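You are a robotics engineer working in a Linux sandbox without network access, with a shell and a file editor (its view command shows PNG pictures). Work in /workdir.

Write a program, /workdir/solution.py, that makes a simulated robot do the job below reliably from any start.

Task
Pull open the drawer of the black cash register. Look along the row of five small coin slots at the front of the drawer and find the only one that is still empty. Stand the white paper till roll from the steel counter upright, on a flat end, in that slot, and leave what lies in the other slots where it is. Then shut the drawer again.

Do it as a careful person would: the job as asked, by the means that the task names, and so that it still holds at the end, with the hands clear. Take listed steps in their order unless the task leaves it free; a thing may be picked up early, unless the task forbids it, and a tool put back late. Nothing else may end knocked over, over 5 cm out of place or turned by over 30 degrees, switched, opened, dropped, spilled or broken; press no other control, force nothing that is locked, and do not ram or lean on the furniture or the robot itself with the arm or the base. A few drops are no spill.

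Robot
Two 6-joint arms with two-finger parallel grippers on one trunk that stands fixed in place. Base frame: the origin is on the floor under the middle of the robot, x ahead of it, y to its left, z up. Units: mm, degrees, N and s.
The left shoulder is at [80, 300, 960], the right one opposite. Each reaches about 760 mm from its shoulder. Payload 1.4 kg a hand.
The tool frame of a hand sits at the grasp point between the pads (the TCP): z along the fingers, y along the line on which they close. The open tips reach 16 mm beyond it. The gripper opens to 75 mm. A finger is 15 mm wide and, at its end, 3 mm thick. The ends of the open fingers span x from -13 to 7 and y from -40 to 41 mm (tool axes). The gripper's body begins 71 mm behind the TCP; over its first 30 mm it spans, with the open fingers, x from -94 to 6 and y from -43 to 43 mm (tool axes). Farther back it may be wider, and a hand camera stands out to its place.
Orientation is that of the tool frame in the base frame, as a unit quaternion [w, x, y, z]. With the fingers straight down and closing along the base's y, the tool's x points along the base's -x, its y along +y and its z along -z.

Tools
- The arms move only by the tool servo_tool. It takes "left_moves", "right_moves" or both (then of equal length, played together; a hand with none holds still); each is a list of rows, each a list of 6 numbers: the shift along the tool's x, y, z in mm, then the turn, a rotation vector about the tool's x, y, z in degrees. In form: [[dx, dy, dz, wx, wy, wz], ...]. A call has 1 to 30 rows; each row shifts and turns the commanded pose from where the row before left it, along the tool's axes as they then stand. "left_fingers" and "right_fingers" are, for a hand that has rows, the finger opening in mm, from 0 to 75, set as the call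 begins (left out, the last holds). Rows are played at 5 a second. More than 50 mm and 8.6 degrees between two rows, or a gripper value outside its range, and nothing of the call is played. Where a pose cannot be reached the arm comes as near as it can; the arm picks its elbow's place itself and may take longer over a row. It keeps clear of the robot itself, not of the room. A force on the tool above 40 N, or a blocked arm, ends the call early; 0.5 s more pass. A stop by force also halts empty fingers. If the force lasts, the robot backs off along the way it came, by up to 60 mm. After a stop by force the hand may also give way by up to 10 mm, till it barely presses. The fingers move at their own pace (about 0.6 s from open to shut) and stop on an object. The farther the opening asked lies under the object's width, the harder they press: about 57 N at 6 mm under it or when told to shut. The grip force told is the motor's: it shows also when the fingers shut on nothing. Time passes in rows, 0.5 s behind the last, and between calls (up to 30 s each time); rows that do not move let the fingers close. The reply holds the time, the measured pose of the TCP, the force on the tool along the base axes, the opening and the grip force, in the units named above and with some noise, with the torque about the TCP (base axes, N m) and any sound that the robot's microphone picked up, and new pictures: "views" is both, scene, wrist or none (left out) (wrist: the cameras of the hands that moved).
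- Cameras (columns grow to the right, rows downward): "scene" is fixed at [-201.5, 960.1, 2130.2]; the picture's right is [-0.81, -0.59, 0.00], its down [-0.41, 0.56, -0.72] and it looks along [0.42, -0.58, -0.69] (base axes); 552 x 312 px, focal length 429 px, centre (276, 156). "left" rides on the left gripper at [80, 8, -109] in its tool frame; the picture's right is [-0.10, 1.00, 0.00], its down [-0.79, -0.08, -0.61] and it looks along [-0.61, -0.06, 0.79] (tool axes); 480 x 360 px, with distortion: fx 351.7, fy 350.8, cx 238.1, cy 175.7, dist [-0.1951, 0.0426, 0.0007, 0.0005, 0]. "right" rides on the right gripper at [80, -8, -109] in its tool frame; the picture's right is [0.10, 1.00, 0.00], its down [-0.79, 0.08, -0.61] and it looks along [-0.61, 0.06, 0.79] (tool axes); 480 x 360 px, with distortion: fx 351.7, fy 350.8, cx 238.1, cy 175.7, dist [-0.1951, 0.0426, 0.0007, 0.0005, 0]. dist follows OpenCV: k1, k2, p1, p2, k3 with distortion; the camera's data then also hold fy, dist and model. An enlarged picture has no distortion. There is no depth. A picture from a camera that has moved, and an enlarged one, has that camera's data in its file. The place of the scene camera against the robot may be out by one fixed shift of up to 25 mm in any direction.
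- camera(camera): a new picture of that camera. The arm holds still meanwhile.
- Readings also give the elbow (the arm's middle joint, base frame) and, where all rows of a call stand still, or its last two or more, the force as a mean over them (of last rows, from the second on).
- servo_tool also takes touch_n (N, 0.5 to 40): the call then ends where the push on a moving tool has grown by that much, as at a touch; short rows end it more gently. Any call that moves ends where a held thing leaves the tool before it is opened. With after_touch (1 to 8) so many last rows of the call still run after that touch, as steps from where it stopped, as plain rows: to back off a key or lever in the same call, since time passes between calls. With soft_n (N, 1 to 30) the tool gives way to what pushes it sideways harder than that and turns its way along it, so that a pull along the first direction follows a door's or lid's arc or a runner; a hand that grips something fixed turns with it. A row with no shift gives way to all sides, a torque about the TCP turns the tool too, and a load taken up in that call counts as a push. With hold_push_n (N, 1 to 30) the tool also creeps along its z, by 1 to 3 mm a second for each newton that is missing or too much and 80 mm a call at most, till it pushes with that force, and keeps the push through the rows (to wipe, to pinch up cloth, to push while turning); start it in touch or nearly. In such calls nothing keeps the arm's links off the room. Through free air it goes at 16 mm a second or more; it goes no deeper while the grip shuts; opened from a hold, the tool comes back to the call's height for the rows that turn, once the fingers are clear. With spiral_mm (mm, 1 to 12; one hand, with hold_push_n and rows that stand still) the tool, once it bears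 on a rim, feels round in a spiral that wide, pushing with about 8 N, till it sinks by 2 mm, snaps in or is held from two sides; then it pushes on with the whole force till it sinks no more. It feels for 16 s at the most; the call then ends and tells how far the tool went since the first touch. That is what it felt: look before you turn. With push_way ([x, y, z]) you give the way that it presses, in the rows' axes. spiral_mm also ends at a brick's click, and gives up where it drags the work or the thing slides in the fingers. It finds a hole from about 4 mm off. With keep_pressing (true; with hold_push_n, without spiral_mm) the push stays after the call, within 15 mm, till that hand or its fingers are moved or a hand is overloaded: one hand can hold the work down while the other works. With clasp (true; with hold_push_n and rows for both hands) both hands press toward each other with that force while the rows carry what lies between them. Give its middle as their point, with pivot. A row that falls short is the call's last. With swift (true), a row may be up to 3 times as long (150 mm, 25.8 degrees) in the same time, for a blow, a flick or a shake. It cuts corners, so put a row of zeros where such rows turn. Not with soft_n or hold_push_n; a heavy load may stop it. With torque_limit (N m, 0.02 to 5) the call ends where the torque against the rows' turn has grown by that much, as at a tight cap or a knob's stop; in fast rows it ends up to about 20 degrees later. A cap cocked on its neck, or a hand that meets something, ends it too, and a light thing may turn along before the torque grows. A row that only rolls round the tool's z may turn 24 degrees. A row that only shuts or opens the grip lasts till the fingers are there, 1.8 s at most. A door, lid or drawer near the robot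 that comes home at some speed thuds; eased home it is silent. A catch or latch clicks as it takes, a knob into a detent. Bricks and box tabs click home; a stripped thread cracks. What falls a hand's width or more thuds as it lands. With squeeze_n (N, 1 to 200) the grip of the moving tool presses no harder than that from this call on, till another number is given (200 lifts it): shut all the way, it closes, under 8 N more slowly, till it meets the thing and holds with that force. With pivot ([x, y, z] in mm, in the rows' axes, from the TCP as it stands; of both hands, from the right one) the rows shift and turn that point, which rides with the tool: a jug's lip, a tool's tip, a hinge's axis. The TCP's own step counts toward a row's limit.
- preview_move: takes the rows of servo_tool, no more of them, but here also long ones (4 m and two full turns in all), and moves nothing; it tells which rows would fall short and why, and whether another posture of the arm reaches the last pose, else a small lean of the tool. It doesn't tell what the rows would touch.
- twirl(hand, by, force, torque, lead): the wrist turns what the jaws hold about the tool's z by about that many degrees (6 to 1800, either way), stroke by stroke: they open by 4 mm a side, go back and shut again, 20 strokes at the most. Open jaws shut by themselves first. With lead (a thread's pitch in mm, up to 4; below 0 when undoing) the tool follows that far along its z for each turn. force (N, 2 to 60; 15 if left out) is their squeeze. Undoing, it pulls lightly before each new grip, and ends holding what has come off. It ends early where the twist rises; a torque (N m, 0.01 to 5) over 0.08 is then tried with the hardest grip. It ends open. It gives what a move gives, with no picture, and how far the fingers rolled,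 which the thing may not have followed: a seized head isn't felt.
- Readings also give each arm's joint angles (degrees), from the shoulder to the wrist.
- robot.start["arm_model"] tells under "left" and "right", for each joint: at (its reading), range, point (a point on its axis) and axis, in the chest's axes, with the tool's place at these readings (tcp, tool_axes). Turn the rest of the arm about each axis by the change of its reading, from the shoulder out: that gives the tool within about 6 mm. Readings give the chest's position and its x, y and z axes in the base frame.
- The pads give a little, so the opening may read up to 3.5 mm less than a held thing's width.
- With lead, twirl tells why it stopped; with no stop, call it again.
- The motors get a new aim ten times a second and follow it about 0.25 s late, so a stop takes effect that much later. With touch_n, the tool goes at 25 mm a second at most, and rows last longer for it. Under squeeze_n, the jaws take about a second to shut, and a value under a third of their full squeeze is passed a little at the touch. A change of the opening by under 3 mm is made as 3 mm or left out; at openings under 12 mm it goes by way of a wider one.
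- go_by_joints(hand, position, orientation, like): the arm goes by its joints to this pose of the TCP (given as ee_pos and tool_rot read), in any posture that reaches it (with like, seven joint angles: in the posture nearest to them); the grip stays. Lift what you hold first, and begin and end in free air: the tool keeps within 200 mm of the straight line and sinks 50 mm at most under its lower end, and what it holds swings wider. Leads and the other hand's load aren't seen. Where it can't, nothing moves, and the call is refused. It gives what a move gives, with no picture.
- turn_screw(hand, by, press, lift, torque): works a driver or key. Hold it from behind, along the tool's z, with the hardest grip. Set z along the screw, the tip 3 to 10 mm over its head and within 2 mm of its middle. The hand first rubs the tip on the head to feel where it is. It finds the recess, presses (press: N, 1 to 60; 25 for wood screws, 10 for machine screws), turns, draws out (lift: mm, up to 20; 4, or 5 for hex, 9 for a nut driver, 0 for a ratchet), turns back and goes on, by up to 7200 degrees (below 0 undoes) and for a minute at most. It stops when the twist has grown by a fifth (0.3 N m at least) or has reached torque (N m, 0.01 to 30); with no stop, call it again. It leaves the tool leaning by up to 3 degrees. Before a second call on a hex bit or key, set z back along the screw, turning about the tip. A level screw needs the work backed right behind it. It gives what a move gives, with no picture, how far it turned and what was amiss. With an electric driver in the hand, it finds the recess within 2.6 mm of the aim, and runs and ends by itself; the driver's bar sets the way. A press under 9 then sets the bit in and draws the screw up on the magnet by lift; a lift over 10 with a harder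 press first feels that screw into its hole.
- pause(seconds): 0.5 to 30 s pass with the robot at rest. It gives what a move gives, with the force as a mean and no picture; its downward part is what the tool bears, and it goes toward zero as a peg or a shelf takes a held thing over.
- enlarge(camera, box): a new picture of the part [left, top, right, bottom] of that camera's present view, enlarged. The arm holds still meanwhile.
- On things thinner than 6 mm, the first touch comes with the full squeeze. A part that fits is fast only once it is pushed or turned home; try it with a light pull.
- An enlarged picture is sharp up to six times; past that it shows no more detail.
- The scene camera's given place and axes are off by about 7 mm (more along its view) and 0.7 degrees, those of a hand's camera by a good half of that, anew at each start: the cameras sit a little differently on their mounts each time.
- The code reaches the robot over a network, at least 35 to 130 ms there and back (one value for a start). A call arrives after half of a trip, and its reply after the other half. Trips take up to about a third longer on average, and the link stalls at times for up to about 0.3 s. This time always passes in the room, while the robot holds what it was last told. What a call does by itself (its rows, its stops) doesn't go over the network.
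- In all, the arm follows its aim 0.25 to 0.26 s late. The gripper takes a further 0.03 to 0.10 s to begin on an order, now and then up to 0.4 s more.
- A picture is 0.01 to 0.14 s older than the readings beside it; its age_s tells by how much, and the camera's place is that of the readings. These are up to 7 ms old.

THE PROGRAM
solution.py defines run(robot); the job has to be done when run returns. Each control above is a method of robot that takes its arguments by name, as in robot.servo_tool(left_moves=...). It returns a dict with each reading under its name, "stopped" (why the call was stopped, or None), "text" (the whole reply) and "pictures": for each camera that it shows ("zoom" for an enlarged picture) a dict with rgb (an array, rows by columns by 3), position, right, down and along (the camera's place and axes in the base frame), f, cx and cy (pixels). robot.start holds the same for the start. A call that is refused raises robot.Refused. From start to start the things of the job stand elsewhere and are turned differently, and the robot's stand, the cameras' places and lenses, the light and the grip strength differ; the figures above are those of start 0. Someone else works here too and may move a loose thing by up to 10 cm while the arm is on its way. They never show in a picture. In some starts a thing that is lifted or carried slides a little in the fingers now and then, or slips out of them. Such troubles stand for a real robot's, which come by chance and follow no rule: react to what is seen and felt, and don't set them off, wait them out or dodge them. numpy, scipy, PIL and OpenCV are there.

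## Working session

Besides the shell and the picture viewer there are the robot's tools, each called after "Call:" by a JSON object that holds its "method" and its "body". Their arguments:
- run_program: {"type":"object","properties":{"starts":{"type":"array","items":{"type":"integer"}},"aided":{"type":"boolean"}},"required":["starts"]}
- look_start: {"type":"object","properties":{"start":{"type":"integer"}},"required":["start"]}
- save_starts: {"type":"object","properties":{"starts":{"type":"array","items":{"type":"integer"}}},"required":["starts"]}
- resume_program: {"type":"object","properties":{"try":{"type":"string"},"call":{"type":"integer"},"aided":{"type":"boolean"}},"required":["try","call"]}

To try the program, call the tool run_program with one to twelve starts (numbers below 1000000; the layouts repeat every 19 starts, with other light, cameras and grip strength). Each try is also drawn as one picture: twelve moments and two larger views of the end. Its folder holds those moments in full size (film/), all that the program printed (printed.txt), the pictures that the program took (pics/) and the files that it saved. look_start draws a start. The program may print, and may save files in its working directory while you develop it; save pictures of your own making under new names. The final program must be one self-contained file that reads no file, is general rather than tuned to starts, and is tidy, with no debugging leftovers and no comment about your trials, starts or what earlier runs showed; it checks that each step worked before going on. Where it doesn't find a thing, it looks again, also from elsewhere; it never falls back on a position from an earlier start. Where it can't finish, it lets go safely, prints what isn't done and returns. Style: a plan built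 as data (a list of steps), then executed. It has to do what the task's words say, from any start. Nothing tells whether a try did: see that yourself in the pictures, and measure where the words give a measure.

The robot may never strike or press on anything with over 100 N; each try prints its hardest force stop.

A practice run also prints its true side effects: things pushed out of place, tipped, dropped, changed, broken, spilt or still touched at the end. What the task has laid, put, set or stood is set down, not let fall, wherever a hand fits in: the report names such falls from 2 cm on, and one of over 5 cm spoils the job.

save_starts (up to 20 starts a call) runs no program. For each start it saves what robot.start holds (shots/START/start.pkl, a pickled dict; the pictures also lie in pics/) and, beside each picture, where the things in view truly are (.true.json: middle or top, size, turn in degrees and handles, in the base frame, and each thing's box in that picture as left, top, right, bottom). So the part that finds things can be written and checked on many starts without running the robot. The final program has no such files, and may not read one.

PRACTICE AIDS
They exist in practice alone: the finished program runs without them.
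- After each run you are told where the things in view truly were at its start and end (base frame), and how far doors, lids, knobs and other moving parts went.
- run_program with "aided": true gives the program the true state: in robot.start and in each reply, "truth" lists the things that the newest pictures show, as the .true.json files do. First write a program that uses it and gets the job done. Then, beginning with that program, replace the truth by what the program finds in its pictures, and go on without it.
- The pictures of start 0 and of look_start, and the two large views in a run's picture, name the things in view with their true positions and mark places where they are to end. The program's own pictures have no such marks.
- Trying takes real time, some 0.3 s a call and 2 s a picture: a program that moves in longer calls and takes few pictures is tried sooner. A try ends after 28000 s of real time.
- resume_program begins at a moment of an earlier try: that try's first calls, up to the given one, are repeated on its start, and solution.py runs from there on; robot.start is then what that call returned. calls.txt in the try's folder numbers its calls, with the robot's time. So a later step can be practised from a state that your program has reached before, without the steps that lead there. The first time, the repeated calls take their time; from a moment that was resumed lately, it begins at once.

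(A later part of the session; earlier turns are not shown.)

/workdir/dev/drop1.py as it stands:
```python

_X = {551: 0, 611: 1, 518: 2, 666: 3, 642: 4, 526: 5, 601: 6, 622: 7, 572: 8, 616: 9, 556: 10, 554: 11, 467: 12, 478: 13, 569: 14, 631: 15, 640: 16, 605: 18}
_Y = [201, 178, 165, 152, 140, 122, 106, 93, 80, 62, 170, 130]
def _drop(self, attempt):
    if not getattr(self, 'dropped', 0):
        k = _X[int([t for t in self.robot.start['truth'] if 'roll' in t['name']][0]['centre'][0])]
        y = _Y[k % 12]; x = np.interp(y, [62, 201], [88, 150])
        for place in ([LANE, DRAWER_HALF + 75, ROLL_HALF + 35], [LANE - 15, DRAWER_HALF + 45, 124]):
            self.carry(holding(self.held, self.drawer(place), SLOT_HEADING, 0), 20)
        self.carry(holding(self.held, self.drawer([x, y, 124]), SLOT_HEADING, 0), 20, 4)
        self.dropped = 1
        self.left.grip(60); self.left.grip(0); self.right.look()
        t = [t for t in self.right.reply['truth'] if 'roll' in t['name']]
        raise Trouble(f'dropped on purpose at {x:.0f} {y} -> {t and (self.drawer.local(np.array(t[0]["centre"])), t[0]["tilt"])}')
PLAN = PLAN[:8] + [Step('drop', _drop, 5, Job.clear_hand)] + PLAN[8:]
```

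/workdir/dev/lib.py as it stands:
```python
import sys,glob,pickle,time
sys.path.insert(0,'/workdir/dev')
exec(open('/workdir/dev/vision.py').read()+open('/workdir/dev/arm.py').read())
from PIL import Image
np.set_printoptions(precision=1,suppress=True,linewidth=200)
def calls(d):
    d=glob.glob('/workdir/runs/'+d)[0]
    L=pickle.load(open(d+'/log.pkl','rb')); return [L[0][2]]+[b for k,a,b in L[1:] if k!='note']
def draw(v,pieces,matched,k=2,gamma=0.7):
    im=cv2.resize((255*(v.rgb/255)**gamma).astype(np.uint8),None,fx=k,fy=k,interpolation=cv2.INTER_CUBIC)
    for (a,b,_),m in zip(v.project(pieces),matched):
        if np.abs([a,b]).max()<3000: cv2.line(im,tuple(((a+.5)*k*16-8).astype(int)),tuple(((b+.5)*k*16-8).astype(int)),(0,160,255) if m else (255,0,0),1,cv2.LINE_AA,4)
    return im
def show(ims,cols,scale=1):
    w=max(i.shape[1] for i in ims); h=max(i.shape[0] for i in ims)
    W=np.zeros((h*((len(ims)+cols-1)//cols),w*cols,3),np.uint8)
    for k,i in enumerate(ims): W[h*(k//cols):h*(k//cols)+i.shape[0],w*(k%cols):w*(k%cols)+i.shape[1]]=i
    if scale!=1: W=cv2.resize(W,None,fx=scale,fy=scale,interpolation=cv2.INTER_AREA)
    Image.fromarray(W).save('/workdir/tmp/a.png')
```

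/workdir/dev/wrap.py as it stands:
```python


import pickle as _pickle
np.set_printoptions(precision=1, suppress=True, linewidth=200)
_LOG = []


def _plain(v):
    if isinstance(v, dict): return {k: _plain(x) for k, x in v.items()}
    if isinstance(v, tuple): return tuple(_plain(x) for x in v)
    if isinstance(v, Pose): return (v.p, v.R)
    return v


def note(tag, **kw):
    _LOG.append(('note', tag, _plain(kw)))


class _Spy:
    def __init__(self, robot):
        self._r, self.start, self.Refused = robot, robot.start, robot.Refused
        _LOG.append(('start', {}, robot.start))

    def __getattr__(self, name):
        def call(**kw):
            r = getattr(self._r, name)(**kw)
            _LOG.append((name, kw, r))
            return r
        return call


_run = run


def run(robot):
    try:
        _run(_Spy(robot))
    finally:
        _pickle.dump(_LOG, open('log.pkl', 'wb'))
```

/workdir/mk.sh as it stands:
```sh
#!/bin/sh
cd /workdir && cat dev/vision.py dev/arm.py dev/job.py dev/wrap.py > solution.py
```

Call:
{"method": "run_program", "body": {"starts": [12,13,14,15,16,17,18,0,3,4,7,10], "aided": true}}

```text
start 12: the program ran to its end; ended at 138 s after 67 calls; force stops 0; side effects: none; picture: runs/036_start12/film.png
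truly, at the start (base frame, mm): cash register cash drawer middle [825.0, -50.0, 936.0], slid to 0.0 (shut 0.0, open 300.0); till roll middle [467.0, 249.0, 925.0], turned 49.0 degrees; cash register cash key middle [777.0, -169.0, 1054.0], slid to -0.0 (shut 0.0, open 2.0)
truly, at the end (base frame, mm): cash register cash drawer middle [825.0, -50.0, 936.0], slid to -0.0 (shut 0.0, open 300.0); till roll middle [747.0, 12.0, 948.0], turned 39.0 degrees; cash register one key middle [800.0, -25.0, 1061.0], slid to -0.0 (shut 0.0, open 2.0); cash register cash key middle [777.0, -169.0, 1054.0], slid to -0.0 (shut 0.0, open 2.0); cash register five key middle [823.0, -49.0, 1068.0], slid to -0.0 (shut 0.0, open 2.0); beer token middle [762.0, -50.0, 926.0], turned 0.0 degrees; cash register void key middle [846.0, -169.0, 1076.0], slid to -0.0 (shut 0.0, open 2.0); beer token middle [762.0, 75.0, 926.0], turned 0.0 degrees
truly, parts that move: cash register cash drawer slides from 0 (shut) to 300 (open) mm: 0 at the start, 0 to 293.6 on the way, -0 at the end; cash register cash key slides from 0 (shut) to 2 (open) mm: -0 at the start, -0 to -0 on the way, -0 at the end; cash register void key slides from 0 (shut) to 2 (open) mm: -0 at the start, -0 to -0 on the way, -0 at the end; cash register one key slides from 0 (shut) to 2 (open) mm: -0 at the start, -0 to -0 on the way, -0 at the end; cash register five key slides from 0 (shut) to 2 (open) mm: -0 at the start, -0 to -0 on the way, -0 at the end
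The roll stands in the empty slot and the drawer is shut.

start 13: the program ran to its end; ended at 144 s after 66 calls; force stops 0; side effects: none; picture: runs/036_start13/film.png
truly, at the start (base frame, mm): cash register cash drawer middle [825.0, -150.0, 936.0], slid to 0.0 (shut 0.0, open 300.0); till roll middle [478.0, 211.0, 925.0], turned 126.0 degrees; cash register cash key middle [777.0, -269.0, 1054.0], slid to -0.0 (shut 0.0, open 2.0)
truly, at the end (base frame, mm): cash register cash drawer middle [825.0, -150.0, 936.0], slid to 0.0 (shut 0.0, open 300.0); till roll middle [744.0, -86.0, 948.0], turned 113.0 degrees; cash register one key middle [800.0, -125.0, 1061.0], slid to -0.0 (shut 0.0, open 2.0); beer token middle [742.0, -150.0, 926.0], turned 0.0 degrees; cash register five key middle [823.0, -149.0, 1068.0], slid to -0.0 (shut 0.0, open 2.0); beer token middle [742.0, -25.0, 926.0], turned 0.0 degrees; cash register cash key middle [777.0, -269.0, 1054.0], slid to -0.0 (shut 0.0, open 2.0); cash register void key middle [846.0, -269.0, 1076.0], slid to -0.0 (shut 0.0, open 2.0)
truly, parts that move: cash register cash drawer slides from 0 (shut) to 300 (open) mm: 0 at the start, 0 to 297 on the way, 0 at the end; cash register cash key slides from 0 (shut) to 2 (open) mm: -0 at the start, -0 to -0 on the way, -0 at the end; cash register void key slides from 0 (shut) to 2 (open) mm: -0 at the start, -0 to -0 on the way, -0 at the end; cash register one key slides from 0 (shut) to 2 (open) mm: -0 at the start, -0 to -0 on the way, -0 at the end; cash register five key slides from 0 (shut) to 2 (open) mm: -0 at the start, -0 to -0 on the way, -0 at the end
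The roll stands in the empty slot and the drawer is shut.

start 14: the program ran to its end; ended at 145 s after 64 calls; force stops 0; side effects: none; picture: runs/036_start14/film.png
truly, at the start (base frame, mm): cash register cash drawer middle [875.0, -100.0, 936.0], slid to 0.0 (shut 0.0, open 300.0); till roll middle [569.0, 320.0, 925.0], turned 4.0 degrees
truly, at the end (base frame, mm): cash register cash drawer middle [875.0, -100.0, 936.0], slid to -0.0 (shut 0.0, open 300.0); till roll middle [794.0, -36.0, 948.0], turned -18.0 degrees; beer token middle [769.0, -100.0, 926.0], turned 0.0 degrees; cash register cash key middle [827.0, -219.0, 1054.0], slid to -0.0 (shut 0.0, open 2.0); cash register one key middle [850.0, -75.0, 1061.0], slid to -0.0 (shut 0.0, open 2.0); cash register five key middle [873.0, -99.0, 1068.0], slid to -0.0 (shut 0.0, open 2.0); beer token middle [769.0, 25.0, 926.0], turned 0.0 degrees; cash register void key middle [896.0, -219.0, 1076.0], slid to -0.0 (shut 0.0, open 2.0)
truly, parts that move: cash register cash drawer slides from 0 (shut) to 300 (open) mm: 0 at the start, 0 to 300 on the way, -0 at the end; cash register cash key slides from 0 (shut) to 2 (open) mm: -0 at the start, -0 to -0 on the way, -0 at the end; cash register one key slides from 0 (shut) to 2 (open) mm: -0 at the start, -0 to -0 on the way, -0 at the end; cash register five key slides from 0 (shut) to 2 (open) mm: -0 at the start, -0 to -0 on the way, -0 at the end; cash register void key slides from 0 (shut) to 2 (open) mm: -0 at the start, -0 to -0 on the way, -0 at the end
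The roll stands in the empty slot and the drawer is shut.

start 15: the program ran to its end; ended at 140 s after 64 calls; force stops 0; side effects: none; picture: runs/036_start15/film.png
truly, at the start (base frame, mm): cash register cash drawer middle [875.0, -100.0, 936.0], slid to 0.0 (shut 0.0, open 300.0); till roll middle [631.0, 282.0, 925.0], turned 0.0 degrees
truly, at the end (base frame, mm): cash register cash drawer middle [875.0, -100.0, 936.0], slid to -0.0 (shut 0.0, open 300.0); till roll middle [794.0, -36.0, 948.0], turned -15.0 degrees; beer token middle [771.0, -100.0, 926.0], turned 0.0 degrees; cash register one key middle [850.0, -75.0, 1061.0], slid to -0.0 (shut 0.0, open 2.0); cash register cash key middle [827.0, -219.0, 1054.0], slid to -0.0 (shut 0.0, open 2.0); cash register five key middle [873.0, -99.0, 1068.0], slid to -0.0 (shut 0.0, open 2.0); beer token middle [771.0, 25.0, 926.0], turned 0.0 degrees; cash register void key middle [896.0, -219.0, 1076.0], slid to -0.0 (shut 0.0, open 2.0)
truly, parts that move: cash register cash drawer slides from 0 (shut) to 300 (open) mm: 0 at the start, 0 to 300 on the way, -0 at the end; cash register cash key slides from 0 (shut) to 2 (open) mm: -0 at the start, -0 to -0 on the way, -0 at the end; cash register one key slides from 0 (shut) to 2 (open) mm: -0 at the start, -0 to -0 on the way, -0 at the end; cash register five key slides from 0 (shut) to 2 (open) mm: -0 at the start, -0 to -0 on the way, -0 at the end; cash register void key slides from 0 (shut) to 2 (open) mm: -0 at the start, -0 to -0 on the way, -0 at the end
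The roll stands in the empty slot and the drawer is shut.

start 16: the program ran to its end; ended at 147 s after 68 calls; force stops 0; side effects: none; picture: runs/036_start16/film.png
truly, at the start (base frame, mm): cash register cash drawer middle [875.0, -100.0, 936.0], slid to 0.0 (shut 0.0, open 300.0); till roll middle [640.0, 258.0, 925.0], turned 4.0 degrees
truly, at the end (base frame, mm): cash register cash drawer middle [875.0, -100.0, 936.0], slid to 0.0 (shut 0.0, open 300.0); till roll middle [796.0, -36.0, 948.0], turned -17.0 degrees; cash register one key middle [850.0, -75.0, 1061.0], slid to -0.0 (shut 0.0, open 2.0); beer token middle [792.0, -100.0, 926.0], turned 0.0 degrees; cash register cash key middle [827.0, -219.0, 1054.0], slid to -0.0 (shut 0.0, open 2.0); cash register five key middle [873.0, -99.0, 1068.0], slid to -0.0 (shut 0.0, open 2.0); beer token middle [792.0, 25.0, 926.0], turned 0.0 degrees; cash register void key middle [896.0, -219.0, 1076.0], slid to -0.0 (shut 0.0, open 2.0)
truly, parts that move: cash register cash drawer slides from 0 (shut) to 300 (open) mm: 0 at the start, 0 to 300 on the way, 0 at the end; cash register cash key slides from 0 (shut) to 2 (open) mm: -0 at the start, -0 to -0 on the way, -0 at the end; cash register one key slides from 0 (shut) to 2 (open) mm: -0 at the start, -0 to -0 on the way, -0 at the end; cash register five key slides from 0 (shut) to 2 (open) mm: -0 at the start, -0 to -0 on the way, -0 at the end; cash register void key slides from 0 (shut) to 2 (open) mm: -0 at the start, -0 to -0 on the way, -0 at the end
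The roll stands in the empty slot and the drawer is shut.

start 17: the program ran to its end; ended at 140 s after 65 calls; force stops 0; side effects: none; picture: runs/036_start17/film.png
truly, at the start (base frame, mm): cash register cash drawer middle [925.0, -100.0, 936.0], slid to 0.0 (shut 0.0, open 300.0); till roll middle [569.0, 252.0, 925.0], turned -3.0 degrees
truly, at the end (base frame, mm): cash register cash drawer middle [925.0, -100.0, 936.0], slid to 0.1 (shut 0.0, open 300.0); till roll middle [845.0, -39.0, 948.0], turned -22.0 degrees; cash register one key middle [900.0, -75.0, 1061.0], slid to -0.0 (shut 0.0, open 2.0); beer token middle [842.0, -100.0, 926.0], turned 0.0 degrees; cash register cash key middle [877.0, -219.0, 1054.0], slid to -0.0 (shut 0.0, open 2.0); cash register five key middle [923.0, -99.0, 1068.0], slid to -0.0 (shut 0.0, open 2.0); beer token middle [842.0, 25.0, 926.0], turned 0.0 degrees; cash register void key middle [946.0, -219.0, 1076.0], slid to -0.0 (shut 0.0, open 2.0)
truly, parts that move: cash register cash drawer slides from 0 (shut) to 300 (open) mm: 0 at the start, 0 to 285.9 on the way, 0.1 at the end; cash register cash key slides from 0 (shut) to 2 (open) mm: -0 at the start, -0 to -0 on the way, -0 at the end; cash register one key slides from 0 (shut) to 2 (open) mm: -0 at the start, -0 to -0 on the way, -0 at the end; cash register five key slides from 0 (shut) to 2 (open) mm: -0 at the start, -0 to -0 on the way, -0 at the end; cash register void key slides from 0 (shut) to 2 (open) mm: -0 at the start, -0 to -0 on the way, -0 at the end
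The roll stands in the empty slot and the drawer is shut.

start 18: the program ran to its end; ended at 140 s after 65 calls; force stops 0; side effects: none; picture: runs/036_start18/film.png
truly, at the start (base frame, mm): cash register cash drawer middle [875.0, -100.0, 936.0], slid to 0.0 (shut 0.0, open 300.0); till roll middle [605.0, 196.0, 925.0], turned -151.0 degrees
truly, at the end (base frame, mm): cash register cash drawer middle [875.0, -100.0, 936.0], slid to -0.0 (shut 0.0, open 300.0); till roll middle [795.0, -36.0, 948.0], turned -166.0 degrees; beer token middle [770.0, -100.0, 926.0], turned 0.0 degrees; cash register one key middle [850.0, -75.0, 1061.0], slid to -0.0 (shut 0.0, open 2.0); cash register cash key middle [827.0, -219.0, 1054.0], slid to -0.0 (shut 0.0, open 2.0); cash register five key middle [873.0, -99.0, 1068.0], slid to -0.0 (shut 0.0, open 2.0); beer token middle [770.0, 25.0, 926.0], turned 0.0 degrees; cash register void key middle [896.0, -219.0, 1076.0], slid to -0.0 (shut 0.0, open 2.0)
truly, parts that move: cash register cash drawer slides from 0 (shut) to 300 (open) mm: 0 at the start, 0 to 297.5 on the way, -0 at the end; cash register cash key slides from 0 (shut) to 2 (open) mm: -0 at the start, -0 to -0 on the way, -0 at the end; cash register one key slides from 0 (shut) to 2 (open) mm: -0 at the start, -0 to -0 on the way, -0 at the end; cash register five key slides from 0 (shut) to 2 (open) mm: -0 at the start, -0 to -0 on the way, -0 at the end; cash register void key slides from 0 (shut) to 2 (open) mm: -0 at the start, -0 to -0 on the way, -0 at the end
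The roll stands in the empty slot and the drawer is shut.

start 0: the program ran to its end; ended at 140 s after 63 calls; force stops 0; side effects: none; picture: runs/036_start0/film.png
truly, at the start (base frame, mm): cash register cash drawer middle [875.0, -50.0, 936.0], slid to 0.0 (shut 0.0, open 300.0); till roll middle [551.0, 361.0, 925.0], turned 143.0 degrees
truly, at the end (base frame, mm): cash register cash drawer middle [875.0, -50.0, 936.0], slid to -0.0 (shut 0.0, open 300.0); till roll middle [795.0, 14.0, 948.0], turned 111.0 degrees; cash register cash key middle [827.0, -169.0, 1054.0], slid to -0.0 (shut 0.0, open 2.0); beer token middle [775.0, -50.0, 926.0], turned 0.0 degrees; cash register one key middle [850.0, -25.0, 1061.0], slid to -0.0 (shut 0.0, open 2.0); cash register five key middle [873.0, -49.0, 1068.0], slid to -0.0 (shut 0.0, open 2.0); beer token middle [775.0, 75.0, 926.0], turned 0.0 degrees; cash register void key middle [896.0, -169.0, 1076.0], slid to -0.0 (shut 0.0, open 2.0)
truly, parts that move: cash register cash drawer slides from 0 (shut) to 300 (open) mm: 0 at the start, 0 to 300 on the way, -0 at the end; cash register cash key slides from 0 (shut) to 2 (open) mm: -0 at the start, -0 to -0 on the way, -0 at the end; cash register one key slides from 0 (shut) to 2 (open) mm: -0 at the start, -0 to -0 on the way, -0 at the end; cash register five key slides from 0 (shut) to 2 (open) mm: -0 at the start, -0 to -0 on the way, -0 at the end; cash register void key slides from 0 (shut) to 2 (open) mm: -0 at the start, -0 to -0 on the way, -0 at the end
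The roll stands in the empty slot and the drawer is shut.

start 3: the program ran to its end; ended at 140 s after 65 calls; force stops 0; side effects: none; picture: runs/036_start3/film.png
truly, at the start (base frame, mm): cash register cash drawer middle [875.0, -150.0, 936.0], slid to 0.0 (shut 0.0, open 300.0); till roll middle [666.0, 126.0, 925.0], turned -39.0 degrees
truly, at the end (base frame, mm): cash register cash drawer middle [875.0, -150.0, 936.0], slid to -0.0 (shut 0.0, open 300.0); till roll middle [795.0, -88.0, 948.0], turned -48.0 degrees; cash register one key middle [850.0, -125.0, 1061.0], slid to -0.0 (shut 0.0, open 2.0); beer token middle [805.0, -150.0, 926.0], turned 0.0 degrees; cash register five key middle [873.0, -149.0, 1068.0], slid to -0.0 (shut 0.0, open 2.0); beer token middle [805.0, -25.0, 926.0], turned 0.0 degrees; cash register cash key middle [827.0, -269.0, 1054.0], slid to -0.0 (shut 0.0, open 2.0); cash register void key middle [896.0, -269.0, 1076.0], slid to -0.0 (shut 0.0, open 2.0)
truly, parts that move: cash register cash drawer slides from 0 (shut) to 300 (open) mm: 0 at the start, 0 to 290.9 on the way, -0 at the end; cash register cash key slides from 0 (shut) to 2 (open) mm: -0 at the start, -0 to -0 on the way, -0 at the end; cash register one key slides from 0 (shut) to 2 (open) mm: -0 at the start, -0 to -0 on the way, -0 at the end; cash register five key slides from 0 (shut) to 2 (open) mm: -0 at the start, -0 to -0 on the way, -0 at the end; cash register void key slides from 0 (shut) to 2 (open) mm: -0 at the start, -0 to -0 on the way, -0 at the end
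The roll stands in the empty slot and the drawer is shut.

start 4: the program ran to its end; ended at 144 s after 65 calls; force stops 0; side effects: none; picture: runs/036_start4/film.png
truly, at the start (base frame, mm): cash register cash drawer middle [925.0, -50.0, 936.0], slid to 0.0 (shut 0.0, open 300.0); till roll middle [642.0, 190.0, 925.0], turned -19.0 degrees
truly, at the end (base frame, mm): cash register cash drawer middle [925.0, -50.0, 936.0], slid to -0.0 (shut 0.0, open 300.0); till roll middle [850.0, 12.0, 948.0], turned -35.0 degrees; cash register cash key middle [877.0, -169.0, 1054.0], slid to -0.0 (shut 0.0, open 2.0); cash register one key middle [900.0, -25.0, 1061.0], slid to -0.0 (shut 0.0, open 2.0); cash register five key middle [923.0, -49.0, 1068.0], slid to -0.0 (shut 0.0, open 2.0); beer token middle [864.0, -50.0, 926.0], turned 0.0 degrees; cash register void key middle [946.0, -169.0, 1076.0], slid to -0.0 (shut 0.0, open 2.0); beer token middle [864.0, 75.0, 926.0], turned 0.0 degrees
truly, parts that move: cash register cash drawer slides from 0 (shut) to 300 (open) mm: 0 at the start, 0 to 296 on the way, -0 at the end; cash register cash key slides from 0 (shut) to 2 (open) mm: -0 at the start, -0 to -0 on the way, -0 at the end; cash register one key slides from 0 (shut) to 2 (open) mm: -0 at the start, -0 to -0 on the way, -0 at the end; cash register five key slides from 0 (shut) to 2 (open) mm: -0 at the start, -0 to -0 on the way, -0 at the end; cash register void key slides from 0 (shut) to 2 (open) mm: -0 at the start, -0 to -0 on the way, -0 at the end
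The roll stands in the empty slot and the drawer is shut.

start 7: the program ran to its end; ended at 137 s after 65 calls; force stops 0; side effects: none; picture: runs/036_start7/film.png
truly, at the start (base frame, mm): cash register cash drawer middle [875.0, -100.0, 936.0], slid to 0.0 (shut 0.0, open 300.0); till roll middle [622.0, 305.0, 925.0], turned 34.0 degrees
truly, at the end (base frame, mm): cash register cash drawer middle [875.0, -100.0, 936.0], slid to -0.0 (shut 0.0, open 300.0); till roll middle [795.0, -37.0, 948.0], turned 9.0 degrees; cash register one key middle [850.0, -75.0, 1061.0], slid to -0.0 (shut 0.0, open 2.0); cash register cash key middle [827.0, -219.0, 1054.0], slid to -0.0 (shut 0.0, open 2.0); cash register five key middle [873.0, -99.0, 1068.0], slid to -0.0 (shut 0.0, open 2.0); beer token middle [810.0, -100.0, 926.0], turned 0.0 degrees; beer token middle [810.0, 25.0, 926.0], turned 0.0 degrees; cash register void key middle [896.0, -219.0, 1076.0], slid to -0.0 (shut 0.0, open 2.0)
truly, parts that move: cash register cash drawer slides from 0 (shut) to 300 (open) mm: 0 at the start, 0 to 298.1 on the way, -0 at the end; cash register cash key slides from 0 (shut) to 2 (open) mm: -0 at the start, -0 to -0 on the way, -0 at the end; cash register one key slides from 0 (shut) to 2 (open) mm: -0 at the start, -0 to -0 on the way, -0 at the end; cash register five key slides from 0 (shut) to 2 (open) mm: -0 at the start, -0 to -0 on the way, -0 at the end; cash register void key slides from 0 (shut) to 2 (open) mm: -0 at the start, -0 to -0 on the way, -0 at the end
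The roll stands in the empty slot and the drawer is shut.

start 10: the program ran to its end; ended at 139 s after 67 calls; force stops 0; side effects: none; picture: runs/036_start10/film.png
truly, at the start (base frame, mm): cash register cash drawer middle [825.0, -50.0, 936.0], slid to 0.0 (shut 0.0, open 300.0); till roll middle [556.0, 355.0, 925.0], turned 123.0 degrees
truly, at the end (base frame, mm): cash register cash drawer middle [825.0, -50.0, 936.0], slid to 0.1 (shut 0.0, open 300.0); till roll middle [746.0, 14.0, 948.0], turned 87.0 degrees; beer token middle [720.0, -50.0, 926.0], turned 0.0 degrees; cash register cash key middle [777.0, -169.0, 1054.0], slid to -0.0 (shut 0.0, open 2.0); cash register one key middle [800.0, -25.0, 1061.0], slid to -0.0 (shut 0.0, open 2.0); cash register five key middle [823.0, -49.0, 1068.0], slid to -0.0 (shut 0.0, open 2.0); beer token middle [720.0, 75.0, 926.0], turned 0.0 degrees; cash register void key middle [846.0, -169.0, 1076.0], slid to -0.0 (shut 0.0, open 2.0)
truly, parts that move: cash register cash drawer slides from 0 (shut) to 300 (open) mm: 0 at the start, 0 to 291.2 on the way, 0.1 at the end; cash register cash key slides from 0 (shut) to 2 (open) mm: -0 at the start, -0 to -0 on the way, -0 at the end; cash register void key slides from 0 (shut) to 2 (open) mm: -0 at the start, -0 to -0 on the way, -0 at the end; cash register one key slides from 0 (shut) to 2 (open) mm: -0 at the start, -0 to -0 on the way, -0 at the end; cash register five key slides from 0 (shut) to 2 (open) mm: -0 at the start, -0 to -0 on the way, -0 at the end
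The roll stands in the empty slot and the drawer is shut.
```

```bash
cd /workdir && python3 dev/sum.py '036*'; cp solution.py dev/sol_036.py; cp dev/job.py dev/job_036.py
```

```text
start0 T0,59 G28,65 C43/124 p44,h7,z21 o(11,-1,-1|2) o(-0,-0,-0|0) D-3>0,f3 R0,1 F(-11,0,-1|0.71,1.00) G28,65 S14c-0
start10 T1,59 G28,65 C41/98 p44,h7,z20 o(-2,10,-4|7) o(-1,-2,-1|2) D-3>1,f1 R0,1 F(3,1,1|0.74,1.00) G28,65 S14c0
start12 T-1,62 G28,64 C47/130 p44,h-7,z22 o(-9,4,-3|1) o(-2,-3,2|1) o(0,1,-1|1) D-3>-1,f2 R0,1 F(-1,1,-3|0.87,0.88) G28,65 S14c1
start13 T1,60 G28,63 C60/167 p40,h-12,z21 o(-0,-7,-5|0) o(-2,-2,0|1) D-3>-1,f1 R1,1 F(-7,2,-3|0.91,0.62) G28,65 S14c-0
start14 T1,59 G28,64 C43/105 p44,h2,z20 o(6,-1,-3|4) o(-1,-1,-0|0) D-3>0,f1 R1,2 F(-10,2,-2|0.71,0.50) G28,65 S14c0
start15 T-0,60 G28,64 C39/102 p44,h-2,z21 o(10,8,-4|3) o(-0,0,-0|0) D-3>-1,f1 R2,1 F(-7,3,-3|0.78,0.62) G28,65 S14c1
start16 T2,62 G28,65 C49/163 p44,h-4,z20 o(-8,-2,-2|2) o(0,0,0|0) D-3>0,f2 R1,1 F(-9,2,-2|0.83,0.88) G28,64 S14c-0
start17 T1,61 G28,66 C46/144 p36,h-5,z20 o(-21,-5,-3|2) o(0,1,0|1) D-3>2,f2 R2,1 F(3,-1,-0|0.67,1.00) G28,64 S14c-0
start18 T1,59 G28,64 C60/123 p40,h-11,z20 o(3,-5,-1|2) o(-1,-2,-1|1) D-3>0,f0 R1,1 F(-9,1,-1|0.88,1.00) G28,65 S14c-0
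start3 T2,60 G28,65 C56/140 p32,h-16,z22 o(-18,-5,-5|1) o(-1,-1,-0|1) D-3>-1,f1 R2,0 F(2,1,-2|0.87,1.00) G28,64 S14c-1
start4 T0,59 G28,66 C39/125 p40,h-11,z23 o(-7,0,-2|2) o(-2,-2,0|0) D-3>-0,f3 R1,2 F(-1,1,-1|0.83,1.00) G28,64 S14c-0
start7 T-1,59 G28,65 C40/112 p44,h0,z22 o(-10,-3,-1|2) o(-1,-2,-1|0) D-3>-2,f1 R0,1 F(-5,0,-1|0.83,0.75) G28,64 S14c-2
```

```bash
cd /workdir && python3 dev/sum.py '035*' | cut -c1-260 | head -70
```

```text
start1 T1,61 G28,64 C56/148 p44,h-15,z22 
   !![41] drop: dropped on purpose at 140 178 -> (array([138.1, 190. ,  23. ]), 90)
   p36,h-79,z3 
   !![57] bring the roll over the slot: the roll sits askew in the fingers
   ASIDE [65]heard: thud
start11 T-0,60 G28,65 C42/90 p44,h-9,z23 
   !![40] drop: dropped on purpose at 118 130 -> (array([ 92.3, 117.9,  51. ]), 79)
  
start2 T1,54 G28,65 C49/111 p44,h-1,z20 
   !![44] drop: dropped on purpose at 134 165 -> (array([111.6, 206. ,  23. ]), 90)
  
start3 T2,60 G28,64 C55/141 p32,h-16,z20 
   !![58] drop: dropped on purpose at 128 152 -> (array([ 96.3, 120.3,  69. ]), 53)
   p24,h-91,z8 
   !![78] bring the roll over the slot: the roll sits askew in the fingers
   ASIDE [86]heard: thud 
   !![91] find the roll: a move was cut short: the hand is held up
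   
   !![93] find the roll: a move was cut short: the hand is held up
   
   !![120] find the roll: the roll is not to be seen
  
start4 T0,60 G28,66 C38/127
start5 T2,61 G28,64 C49/136 p44,h-5,z22 
   !![40] drop: dropped on purpose at 115 122 -> (array([114.5, 130.7,  55. ]), 0)
   p44,h-3,z30 
   !![62] pick up the roll: a move was cut short: the hand is held up
   ASIDE p44,h-9,z18 o(-14,7,-3|2) o(0,-1,4|5) o(3,2,0|6) o(-1,-0,0|6) o(0,0,-0|6) o(-0,0,0|6) 
   !![123] stand the roll in the slot: the roll does not go into the slot
   ASIDE p44,h-11,z24 o(-38,-40,-2|15) 
   !![152] bring the roll over the slot: the roll in the hand is not to be seen
   ASIDE p44,h-9,z21 o(-14,5,-0|1) o(0,1,-4|1) D-3>3,f0 R4,1 F(2,-0,-24|0.79,0.62) 
   !![191] see that the roll stands: the roll does not stand in the slot
  
start7 T-1,60 G28,65 C40/114 p44,h0,z20 
   !![41] drop: dropped on purpose at 102 93 -> (array([86.4, 57.5, 64. ]), 46)
   p32,h-90,z14 
   !![62] bring the roll over the slot: the roll sits askew in the fingers
   
   stop[67] stopped in row 9 (left hand): the force on the tool passed its limit at 46 N (the readings
   
   stop[68] stopped in row 25 (left hand): the force on the tool passed its limit at 41 N (the reading
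   ASIDE [72]heard: thud 
   !![87] pick up the roll: the roll is not where it was
   p36,h-91,z-9 
   !![112] bring the roll over the slot: the roll sits askew in the fingers
   
   stop[117] stopped in row 8 (left hand): the force on the tool passed its limit at 42 N (the readings
   
   stop[118] stopped in row 27 (left hand): the force on the tool passed its limit at 40 N (the reading
   ASIDE [121]heard: thud 
   !![130] pick up the roll: the roll is out of reach
   
   !![158] pick up the roll: the roll is not where it was
   
   !![184] find the roll: the roll is not to be seen
   
   !![205] find the roll: the roll is not to be seen
   
   !![232] pick up the roll: the roll is not where it was
  
start9 T3,61 G28,63 C52/137 p40,h-8,z23 
   !![41] drop: dropped on purpose at 88 62 -> (array([76.3, 69.1, 64. ]), 47)
   p32,h-90,z11 
   !![61] bring the roll over the slot: the roll sits askew in the fingers
   ASIDE p40,h-8,z21 o(1,-11,-2|1) o(-2,-2,0|0) D-3>0,f2 R1,2 F(-4,1,-0|0.70,0.88) G28,65 S14c0
```

```bash
cd /workdir && cat dev/vision.py dev/arm.py dev/job.py dev/drop1.py dev/wrap.py > solution.py
```

```text
(no output)
```

Call:
{"method": "run_program", "body": {"starts": [1,2,3,5,7,9,11], "aided": true}}

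```text
start 1: the program ran to its end; ended at 250 s after 116 calls; force stops 0; side effects: none; picture: runs/037_start1/film.png
truly, at the start (base frame, mm): cash register cash drawer middle [825.0, -100.0, 936.0], slid to -0.0 (shut 0.0, open 300.0); till roll middle [611.0, 147.0, 925.0], turned -56.0 degrees; cash register cash key middle [777.0, -219.0, 1054.0], slid to -0.0 (shut 0.0, open 2.0)
truly, at the end (base frame, mm): cash register cash drawer middle [825.0, -100.0, 936.0], slid to 0.0 (shut 0.0, open 300.0); till roll middle [747.0, -38.0, 948.0], turned 22.0 degrees; cash register one key middle [800.0, -75.0, 1061.0], slid to -0.0 (shut 0.0, open 2.0); cash register cash key middle [777.0, -219.0, 1054.0], slid to -0.0 (shut 0.0, open 2.0); cash register five key middle [823.0, -99.0, 1068.0], slid to -0.0 (shut 0.0, open 2.0); beer token middle [766.0, -100.0, 926.0], turned 0.0 degrees; beer token middle [766.0, 25.0, 926.0], turned 0.0 degrees; cash register void key middle [846.0, -219.0, 1076.0], slid to -0.0 (shut 0.0, open 2.0)
truly, parts that move: cash register cash drawer slides from 0 (shut) to 300 (open) mm: -0 at the start, -0 to 300 on the way, 0 at the end; cash register cash key slides from 0 (shut) to 2 (open) mm: -0 at the start, -0 to -0 on the way, -0 at the end; cash register void key slides from 0 (shut) to 2 (open) mm: -0 at the start, -0 to -0 on the way, -0 at the end; cash register one key slides from 0 (shut) to 2 (open) mm: -0 at the start, -0 to -0 on the way, -0 at the end; cash register five key slides from 0 (shut) to 2 (open) mm: -0 at the start, -0 to -0 on the way, -0 at the end
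drop: dropped on purpose at 140 178 -> (array([ 97. , 193.1,  23. ]), 90)
bring the roll over the slot: the roll sits askew in the fingers
The roll stands in the empty slot and the drawer is shut.

start 2: the program ran to its end; ended at 260 s after 119 calls; force stops 0; side effects: none; picture: runs/037_start2/film.png
truly, at the start (base frame, mm): cash register cash drawer middle [875.0, -100.0, 936.0], slid to 0.0 (shut 0.0, open 300.0); till roll middle [518.0, 290.0, 925.0], turned 67.0 degrees
truly, at the end (base frame, mm): cash register cash drawer middle [875.0, -100.0, 936.0], slid to 0.1 (shut 0.0, open 300.0); till roll middle [796.0, -36.0, 948.0], turned -118.0 degrees; beer token middle [769.0, -100.0, 926.0], turned 0.0 degrees; cash register one key middle [850.0, -75.0, 1061.0], slid to -0.0 (shut 0.0, open 2.0); cash register cash key middle [827.0, -219.0, 1054.0], slid to -0.0 (shut 0.0, open 2.0); cash register five key middle [873.0, -99.0, 1068.0], slid to -0.0 (shut 0.0, open 2.0); beer token middle [769.0, 25.0, 926.0], turned 0.0 degrees; cash register void key middle [896.0, -219.0, 1076.0], slid to -0.0 (shut 0.0, open 2.0)
truly, parts that move: cash register cash drawer slides from 0 (shut) to 300 (open) mm: 0 at the start, 0 to 296 on the way, 0.1 at the end; cash register cash key slides from 0 (shut) to 2 (open) mm: -0 at the start, -0 to -0 on the way, -0 at the end; cash register one key slides from 0 (shut) to 2 (open) mm: -0 at the start, -0 to -0 on the way, -0 at the end; cash register five key slides from 0 (shut) to 2 (open) mm: -0 at the start, -0 to -0 on the way, -0 at the end; cash register void key slides from 0 (shut) to 2 (open) mm: -0 at the start, -0 to -0 on the way, -0 at the end
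drop: dropped on purpose at 134 165 -> (array([131.7, 201.6,  23. ]), 90)
bring the roll over the slot: the roll sits askew in the fingers
The roll stands in the empty slot and the drawer is shut.

start 3: the program ran to its end; ended at 254 s after 118 calls; force stops 0; side effects: till roll tipped; picture: runs/037_start3/film.png
truly, at the start (base frame, mm): cash register cash drawer middle [875.0, -150.0, 936.0], slid to 0.0 (shut 0.0, open 300.0); till roll middle [666.0, 126.0, 925.0], turned -39.0 degrees
truly, at the end (base frame, mm): cash register cash drawer middle [875.0, -150.0, 936.0], slid to -0.0 (shut 0.0, open 300.0); till roll middle [795.0, -85.0, 948.0], turned -134.0 degrees; cash register one key middle [850.0, -125.0, 1061.0], slid to -0.0 (shut 0.0, open 2.0); beer token middle [805.0, -150.0, 926.0], turned 0.0 degrees; cash register five key middle [873.0, -149.0, 1068.0], slid to -0.0 (shut 0.0, open 2.0); beer token middle [805.0, -25.0, 926.0], turned 0.0 degrees; cash register cash key middle [827.0, -269.0, 1054.0], slid to -0.0 (shut 0.0, open 2.0); cash register void key middle [896.0, -269.0, 1076.0], slid to -0.0 (shut 0.0, open 2.0)
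truly, parts that move: cash register cash drawer slides from 0 (shut) to 300 (open) mm: 0 at the start, 0 to 293.9 on the way, -0 at the end; cash register cash key slides from 0 (shut) to 2 (open) mm: -0 at the start, -0 to -0 on the way, -0 at the end; cash register one key slides from 0 (shut) to 2 (open) mm: -0 at the start, -0 to -0 on the way, -0 at the end; cash register five key slides from 0 (shut) to 2 (open) mm: -0 at the start, -0 to -0 on the way, -0 at the end; cash register void key slides from 0 (shut) to 2 (open) mm: -0 at the start, -0 to -0 on the way, -0 at the end
drop: dropped on purpose at 128 152 -> (array([107.5, 119.3,  68. ]), 53)
bring the roll over the slot: the roll sits askew in the fingers
The roll stands in the empty slot and the drawer is shut.

start 5: the program ran to its end; ended at 239 s after 121 calls; force stops 0; side effects: none; picture: runs/037_start5/film.png
truly, at the start (base frame, mm): cash register cash drawer middle [825.0, -100.0, 936.0], slid to 0.0 (shut 0.0, open 300.0); till roll middle [526.0, 261.0, 925.0], turned 49.0 degrees
truly, at the end (base frame, mm): cash register cash drawer middle [825.0, -100.0, 936.0], slid to 0.0 (shut 0.0, open 300.0); till roll middle [745.0, -37.0, 948.0], turned 1.0 degrees; cash register one key middle [800.0, -75.0, 1061.0], slid to -0.0 (shut 0.0, open 2.0); cash register five key middle [823.0, -99.0, 1068.0], slid to -0.0 (shut 0.0, open 2.0); cash register cash key middle [777.0, -219.0, 1054.0], slid to -0.0 (shut 0.0, open 2.0); beer token middle [761.0, -100.0, 926.0], turned 0.0 degrees; beer token middle [762.0, 17.0, 926.0], turned 3.0 degrees; cash register void key middle [846.0, -219.0, 1076.0], slid to -0.0 (shut 0.0, open 2.0)
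truly, parts that move: cash register cash drawer slides from 0 (shut) to 300 (open) mm: 0 at the start, 0 to 292.3 on the way, 0 at the end; cash register cash key slides from 0 (shut) to 2 (open) mm: -0 at the start, -0 to -0 on the way, -0 at the end; cash register void key slides from 0 (shut) to 2 (open) mm: -0 at the start, -0 to -0 on the way, -0 at the end; cash register one key slides from 0 (shut) to 2 (open) mm: -0 at the start, -0 to -0 on the way, -0 at the end; cash register five key slides from 0 (shut) to 2 (open) mm: -0 at the start, -0 to -0 on the way, -0 at the end
drop: dropped on purpose at 115 122 -> (array([108.8, 128.1,  55. ]), 0)
pick up the roll: a move was cut short: the hand is held up
The roll stands in the empty slot and the drawer is shut.

start 7: the program ran to its end; ended at 277 s after 146 calls; force stops 0; side effects: till roll tipped; till roll was dropped, not set down; till roll was let fall 6 cm into its place; picture: runs/037_start7/film.png
truly, at the start (base frame, mm): cash register cash drawer middle [875.0, -100.0, 936.0], slid to 0.0 (shut 0.0, open 300.0); till roll middle [622.0, 305.0, 925.0], turned 34.0 degrees
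truly, at the end (base frame, mm): cash register cash drawer middle [584.0, -100.0, 936.0], slid to 290.7 (shut 0.0, open 300.0); till roll middle [513.0, -41.0, 946.0], turned -1.0 degrees; second cash register coin slot top [502.0, -38.0, 923.0], turned -90.0 degrees; beer token middle [519.0, -225.0, 926.0], turned 0.0 degrees; beer token middle [519.0, -162.0, 926.0], turned 0.0 degrees; beer token middle [519.0, -100.0, 926.0], turned 0.0 degrees; beer token middle [519.0, 25.0, 926.0], turned 0.0 degrees; cash register cash key middle [827.0, -219.0, 1054.0], slid to -0.0 (shut 0.0, open 2.0); cash register one key middle [850.0, -75.0, 1061.0], slid to -0.0 (shut 0.0, open 2.0)
truly, parts that move: cash register cash drawer slides from 0 (shut) to 300 (open) mm: 0 at the start, 0 to 290.9 on the way, 290.7 at the end; cash register cash key slides from 0 (shut) to 2 (open) mm: -0 at the start, -0 to -0 on the way, -0 at the end; cash register one key slides from 0 (shut) to 2 (open) mm: -0 at the start, -0 to -0 on the way, -0 at the end; cash register five key slides from 0 (shut) to 2 (open) mm: -0 at the start, -0 to -0 on the way, -0 at the end; cash register void key slides from 0 (shut) to 2 (open) mm: -0 at the start, -0 to -0 on the way, -0 at the end
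drop: the roll slipped out of the fingers
drop: the roll slipped out of the fingers
drop: dropped on purpose at 102 93 -> (array([100.4,  55. ,  46. ]), 90)
find the roll: the roll is not to be seen
find the roll: the roll is not to be seen
find the roll: the roll is not to be seen
Not done: find the roll; pick up the roll; drop; bring the roll over the slot; stand the roll in the slot; see that the roll stands; shut the drawer

start 9: the program ran to its end; ended at 242 s after 118 calls; force stops 0; side effects: till roll was dropped, not set down; till roll was let fall 5 cm into its place; picture: runs/037_start9/film.png
truly, at the start (base frame, mm): cash register cash drawer middle [875.0, -100.0, 936.0], slid to 0.0 (shut 0.0, open 300.0); till roll middle [616.0, 215.0, 925.0], turned 44.0 degrees
truly, at the end (base frame, mm): cash register cash drawer middle [875.0, -100.0, 936.0], slid to 0.0 (shut 0.0, open 300.0); till roll middle [796.0, -37.0, 948.0], turned 90.0 degrees; beer token middle [775.0, -100.0, 926.0], turned 0.0 degrees; cash register one key middle [850.0, -75.0, 1061.0], slid to -0.0 (shut 0.0, open 2.0); cash register cash key middle [827.0, -219.0, 1054.0], slid to -0.0 (shut 0.0, open 2.0); cash register five key middle [873.0, -99.0, 1068.0], slid to -0.0 (shut 0.0, open 2.0); beer token middle [775.0, 25.0, 926.0], turned 0.0 degrees; cash register void key middle [896.0, -219.0, 1076.0], slid to -0.0 (shut 0.0, open 2.0)
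truly, parts that move: cash register cash drawer slides from 0 (shut) to 300 (open) mm: 0 at the start, 0 to 300 on the way, 0 at the end; cash register cash key slides from 0 (shut) to 2 (open) mm: -0 at the start, -0 to -0 on the way, -0 at the end; cash register one key slides from 0 (shut) to 2 (open) mm: -0 at the start, -0 to -0 on the way, -0 at the end; cash register five key slides from 0 (shut) to 2 (open) mm: -0 at the start, -0 to -0 on the way, -0 at the end; cash register void key slides from 0 (shut) to 2 (open) mm: -0 at the start, -0 to -0 on the way, -0 at the end
drop: dropped on purpose at 88 62 -> (array([76.4, 69.9, 64. ]), 45)
bring the roll over the slot: the roll sits askew in the fingers
The roll stands in the empty slot and the drawer is shut.

start 11: the program ran to its end; ended at 212 s after 114 calls; force stops 0; side effects: till roll tipped; till roll was dropped, not set down; till roll was let fall 5 cm into its place; picture: runs/037_start11/film.png
truly, at the start (base frame, mm): cash register cash drawer middle [875.0, -100.0, 936.0], slid to 0.0 (shut 0.0, open 300.0); till roll middle [554.0, 225.0, 925.0], turned -84.0 degrees
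truly, at the end (base frame, mm): cash register cash drawer middle [585.0, -100.0, 936.0], slid to 290.5 (shut 0.0, open 300.0); till roll middle [488.0, 21.0, 953.0], turned -93.0 degrees; second cash register coin slot top [502.0, -38.0, 923.0], turned -90.0 degrees; beer token middle [479.0, -225.0, 926.0], turned 0.0 degrees; beer token middle [479.0, -162.0, 926.0], turned 0.0 degrees; beer token middle [479.0, -100.0, 926.0], turned 0.0 degrees; cash register cash key middle [827.0, -219.0, 1054.0], slid to -0.0 (shut 0.0, open 2.0)
truly, parts that move: cash register cash drawer slides from 0 (shut) to 300 (open) mm: 0 at the start, 0 to 290.6 on the way, 290.5 at the end; cash register cash key slides from 0 (shut) to 2 (open) mm: -0 at the start, -0 to -0 on the way, -0 at the end; cash register one key slides from 0 (shut) to 2 (open) mm: -0 at the start, -0 to -0 on the way, -0 at the end; cash register five key slides from 0 (shut) to 2 (open) mm: -0 at the start, -0 to -0 on the way, -0 at the end; cash register void key slides from 0 (shut) to 2 (open) mm: -0 at the start, -0 to -0 on the way, -0 at the end
drop: dropped on purpose at 118 130 -> (array([ 66.6, 119.2,  53. ]), 90)
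find the roll: the roll is not to be seen
find the roll: the roll is not to be seen
find the roll: the roll is not to be seen
Not done: find the roll; pick up the roll; drop; bring the roll over the slot; stand the roll in the slot; see that the roll stands; shut the drawer
```

```bash
cd /workdir && ./mk.sh
```

```text
(no output)
```

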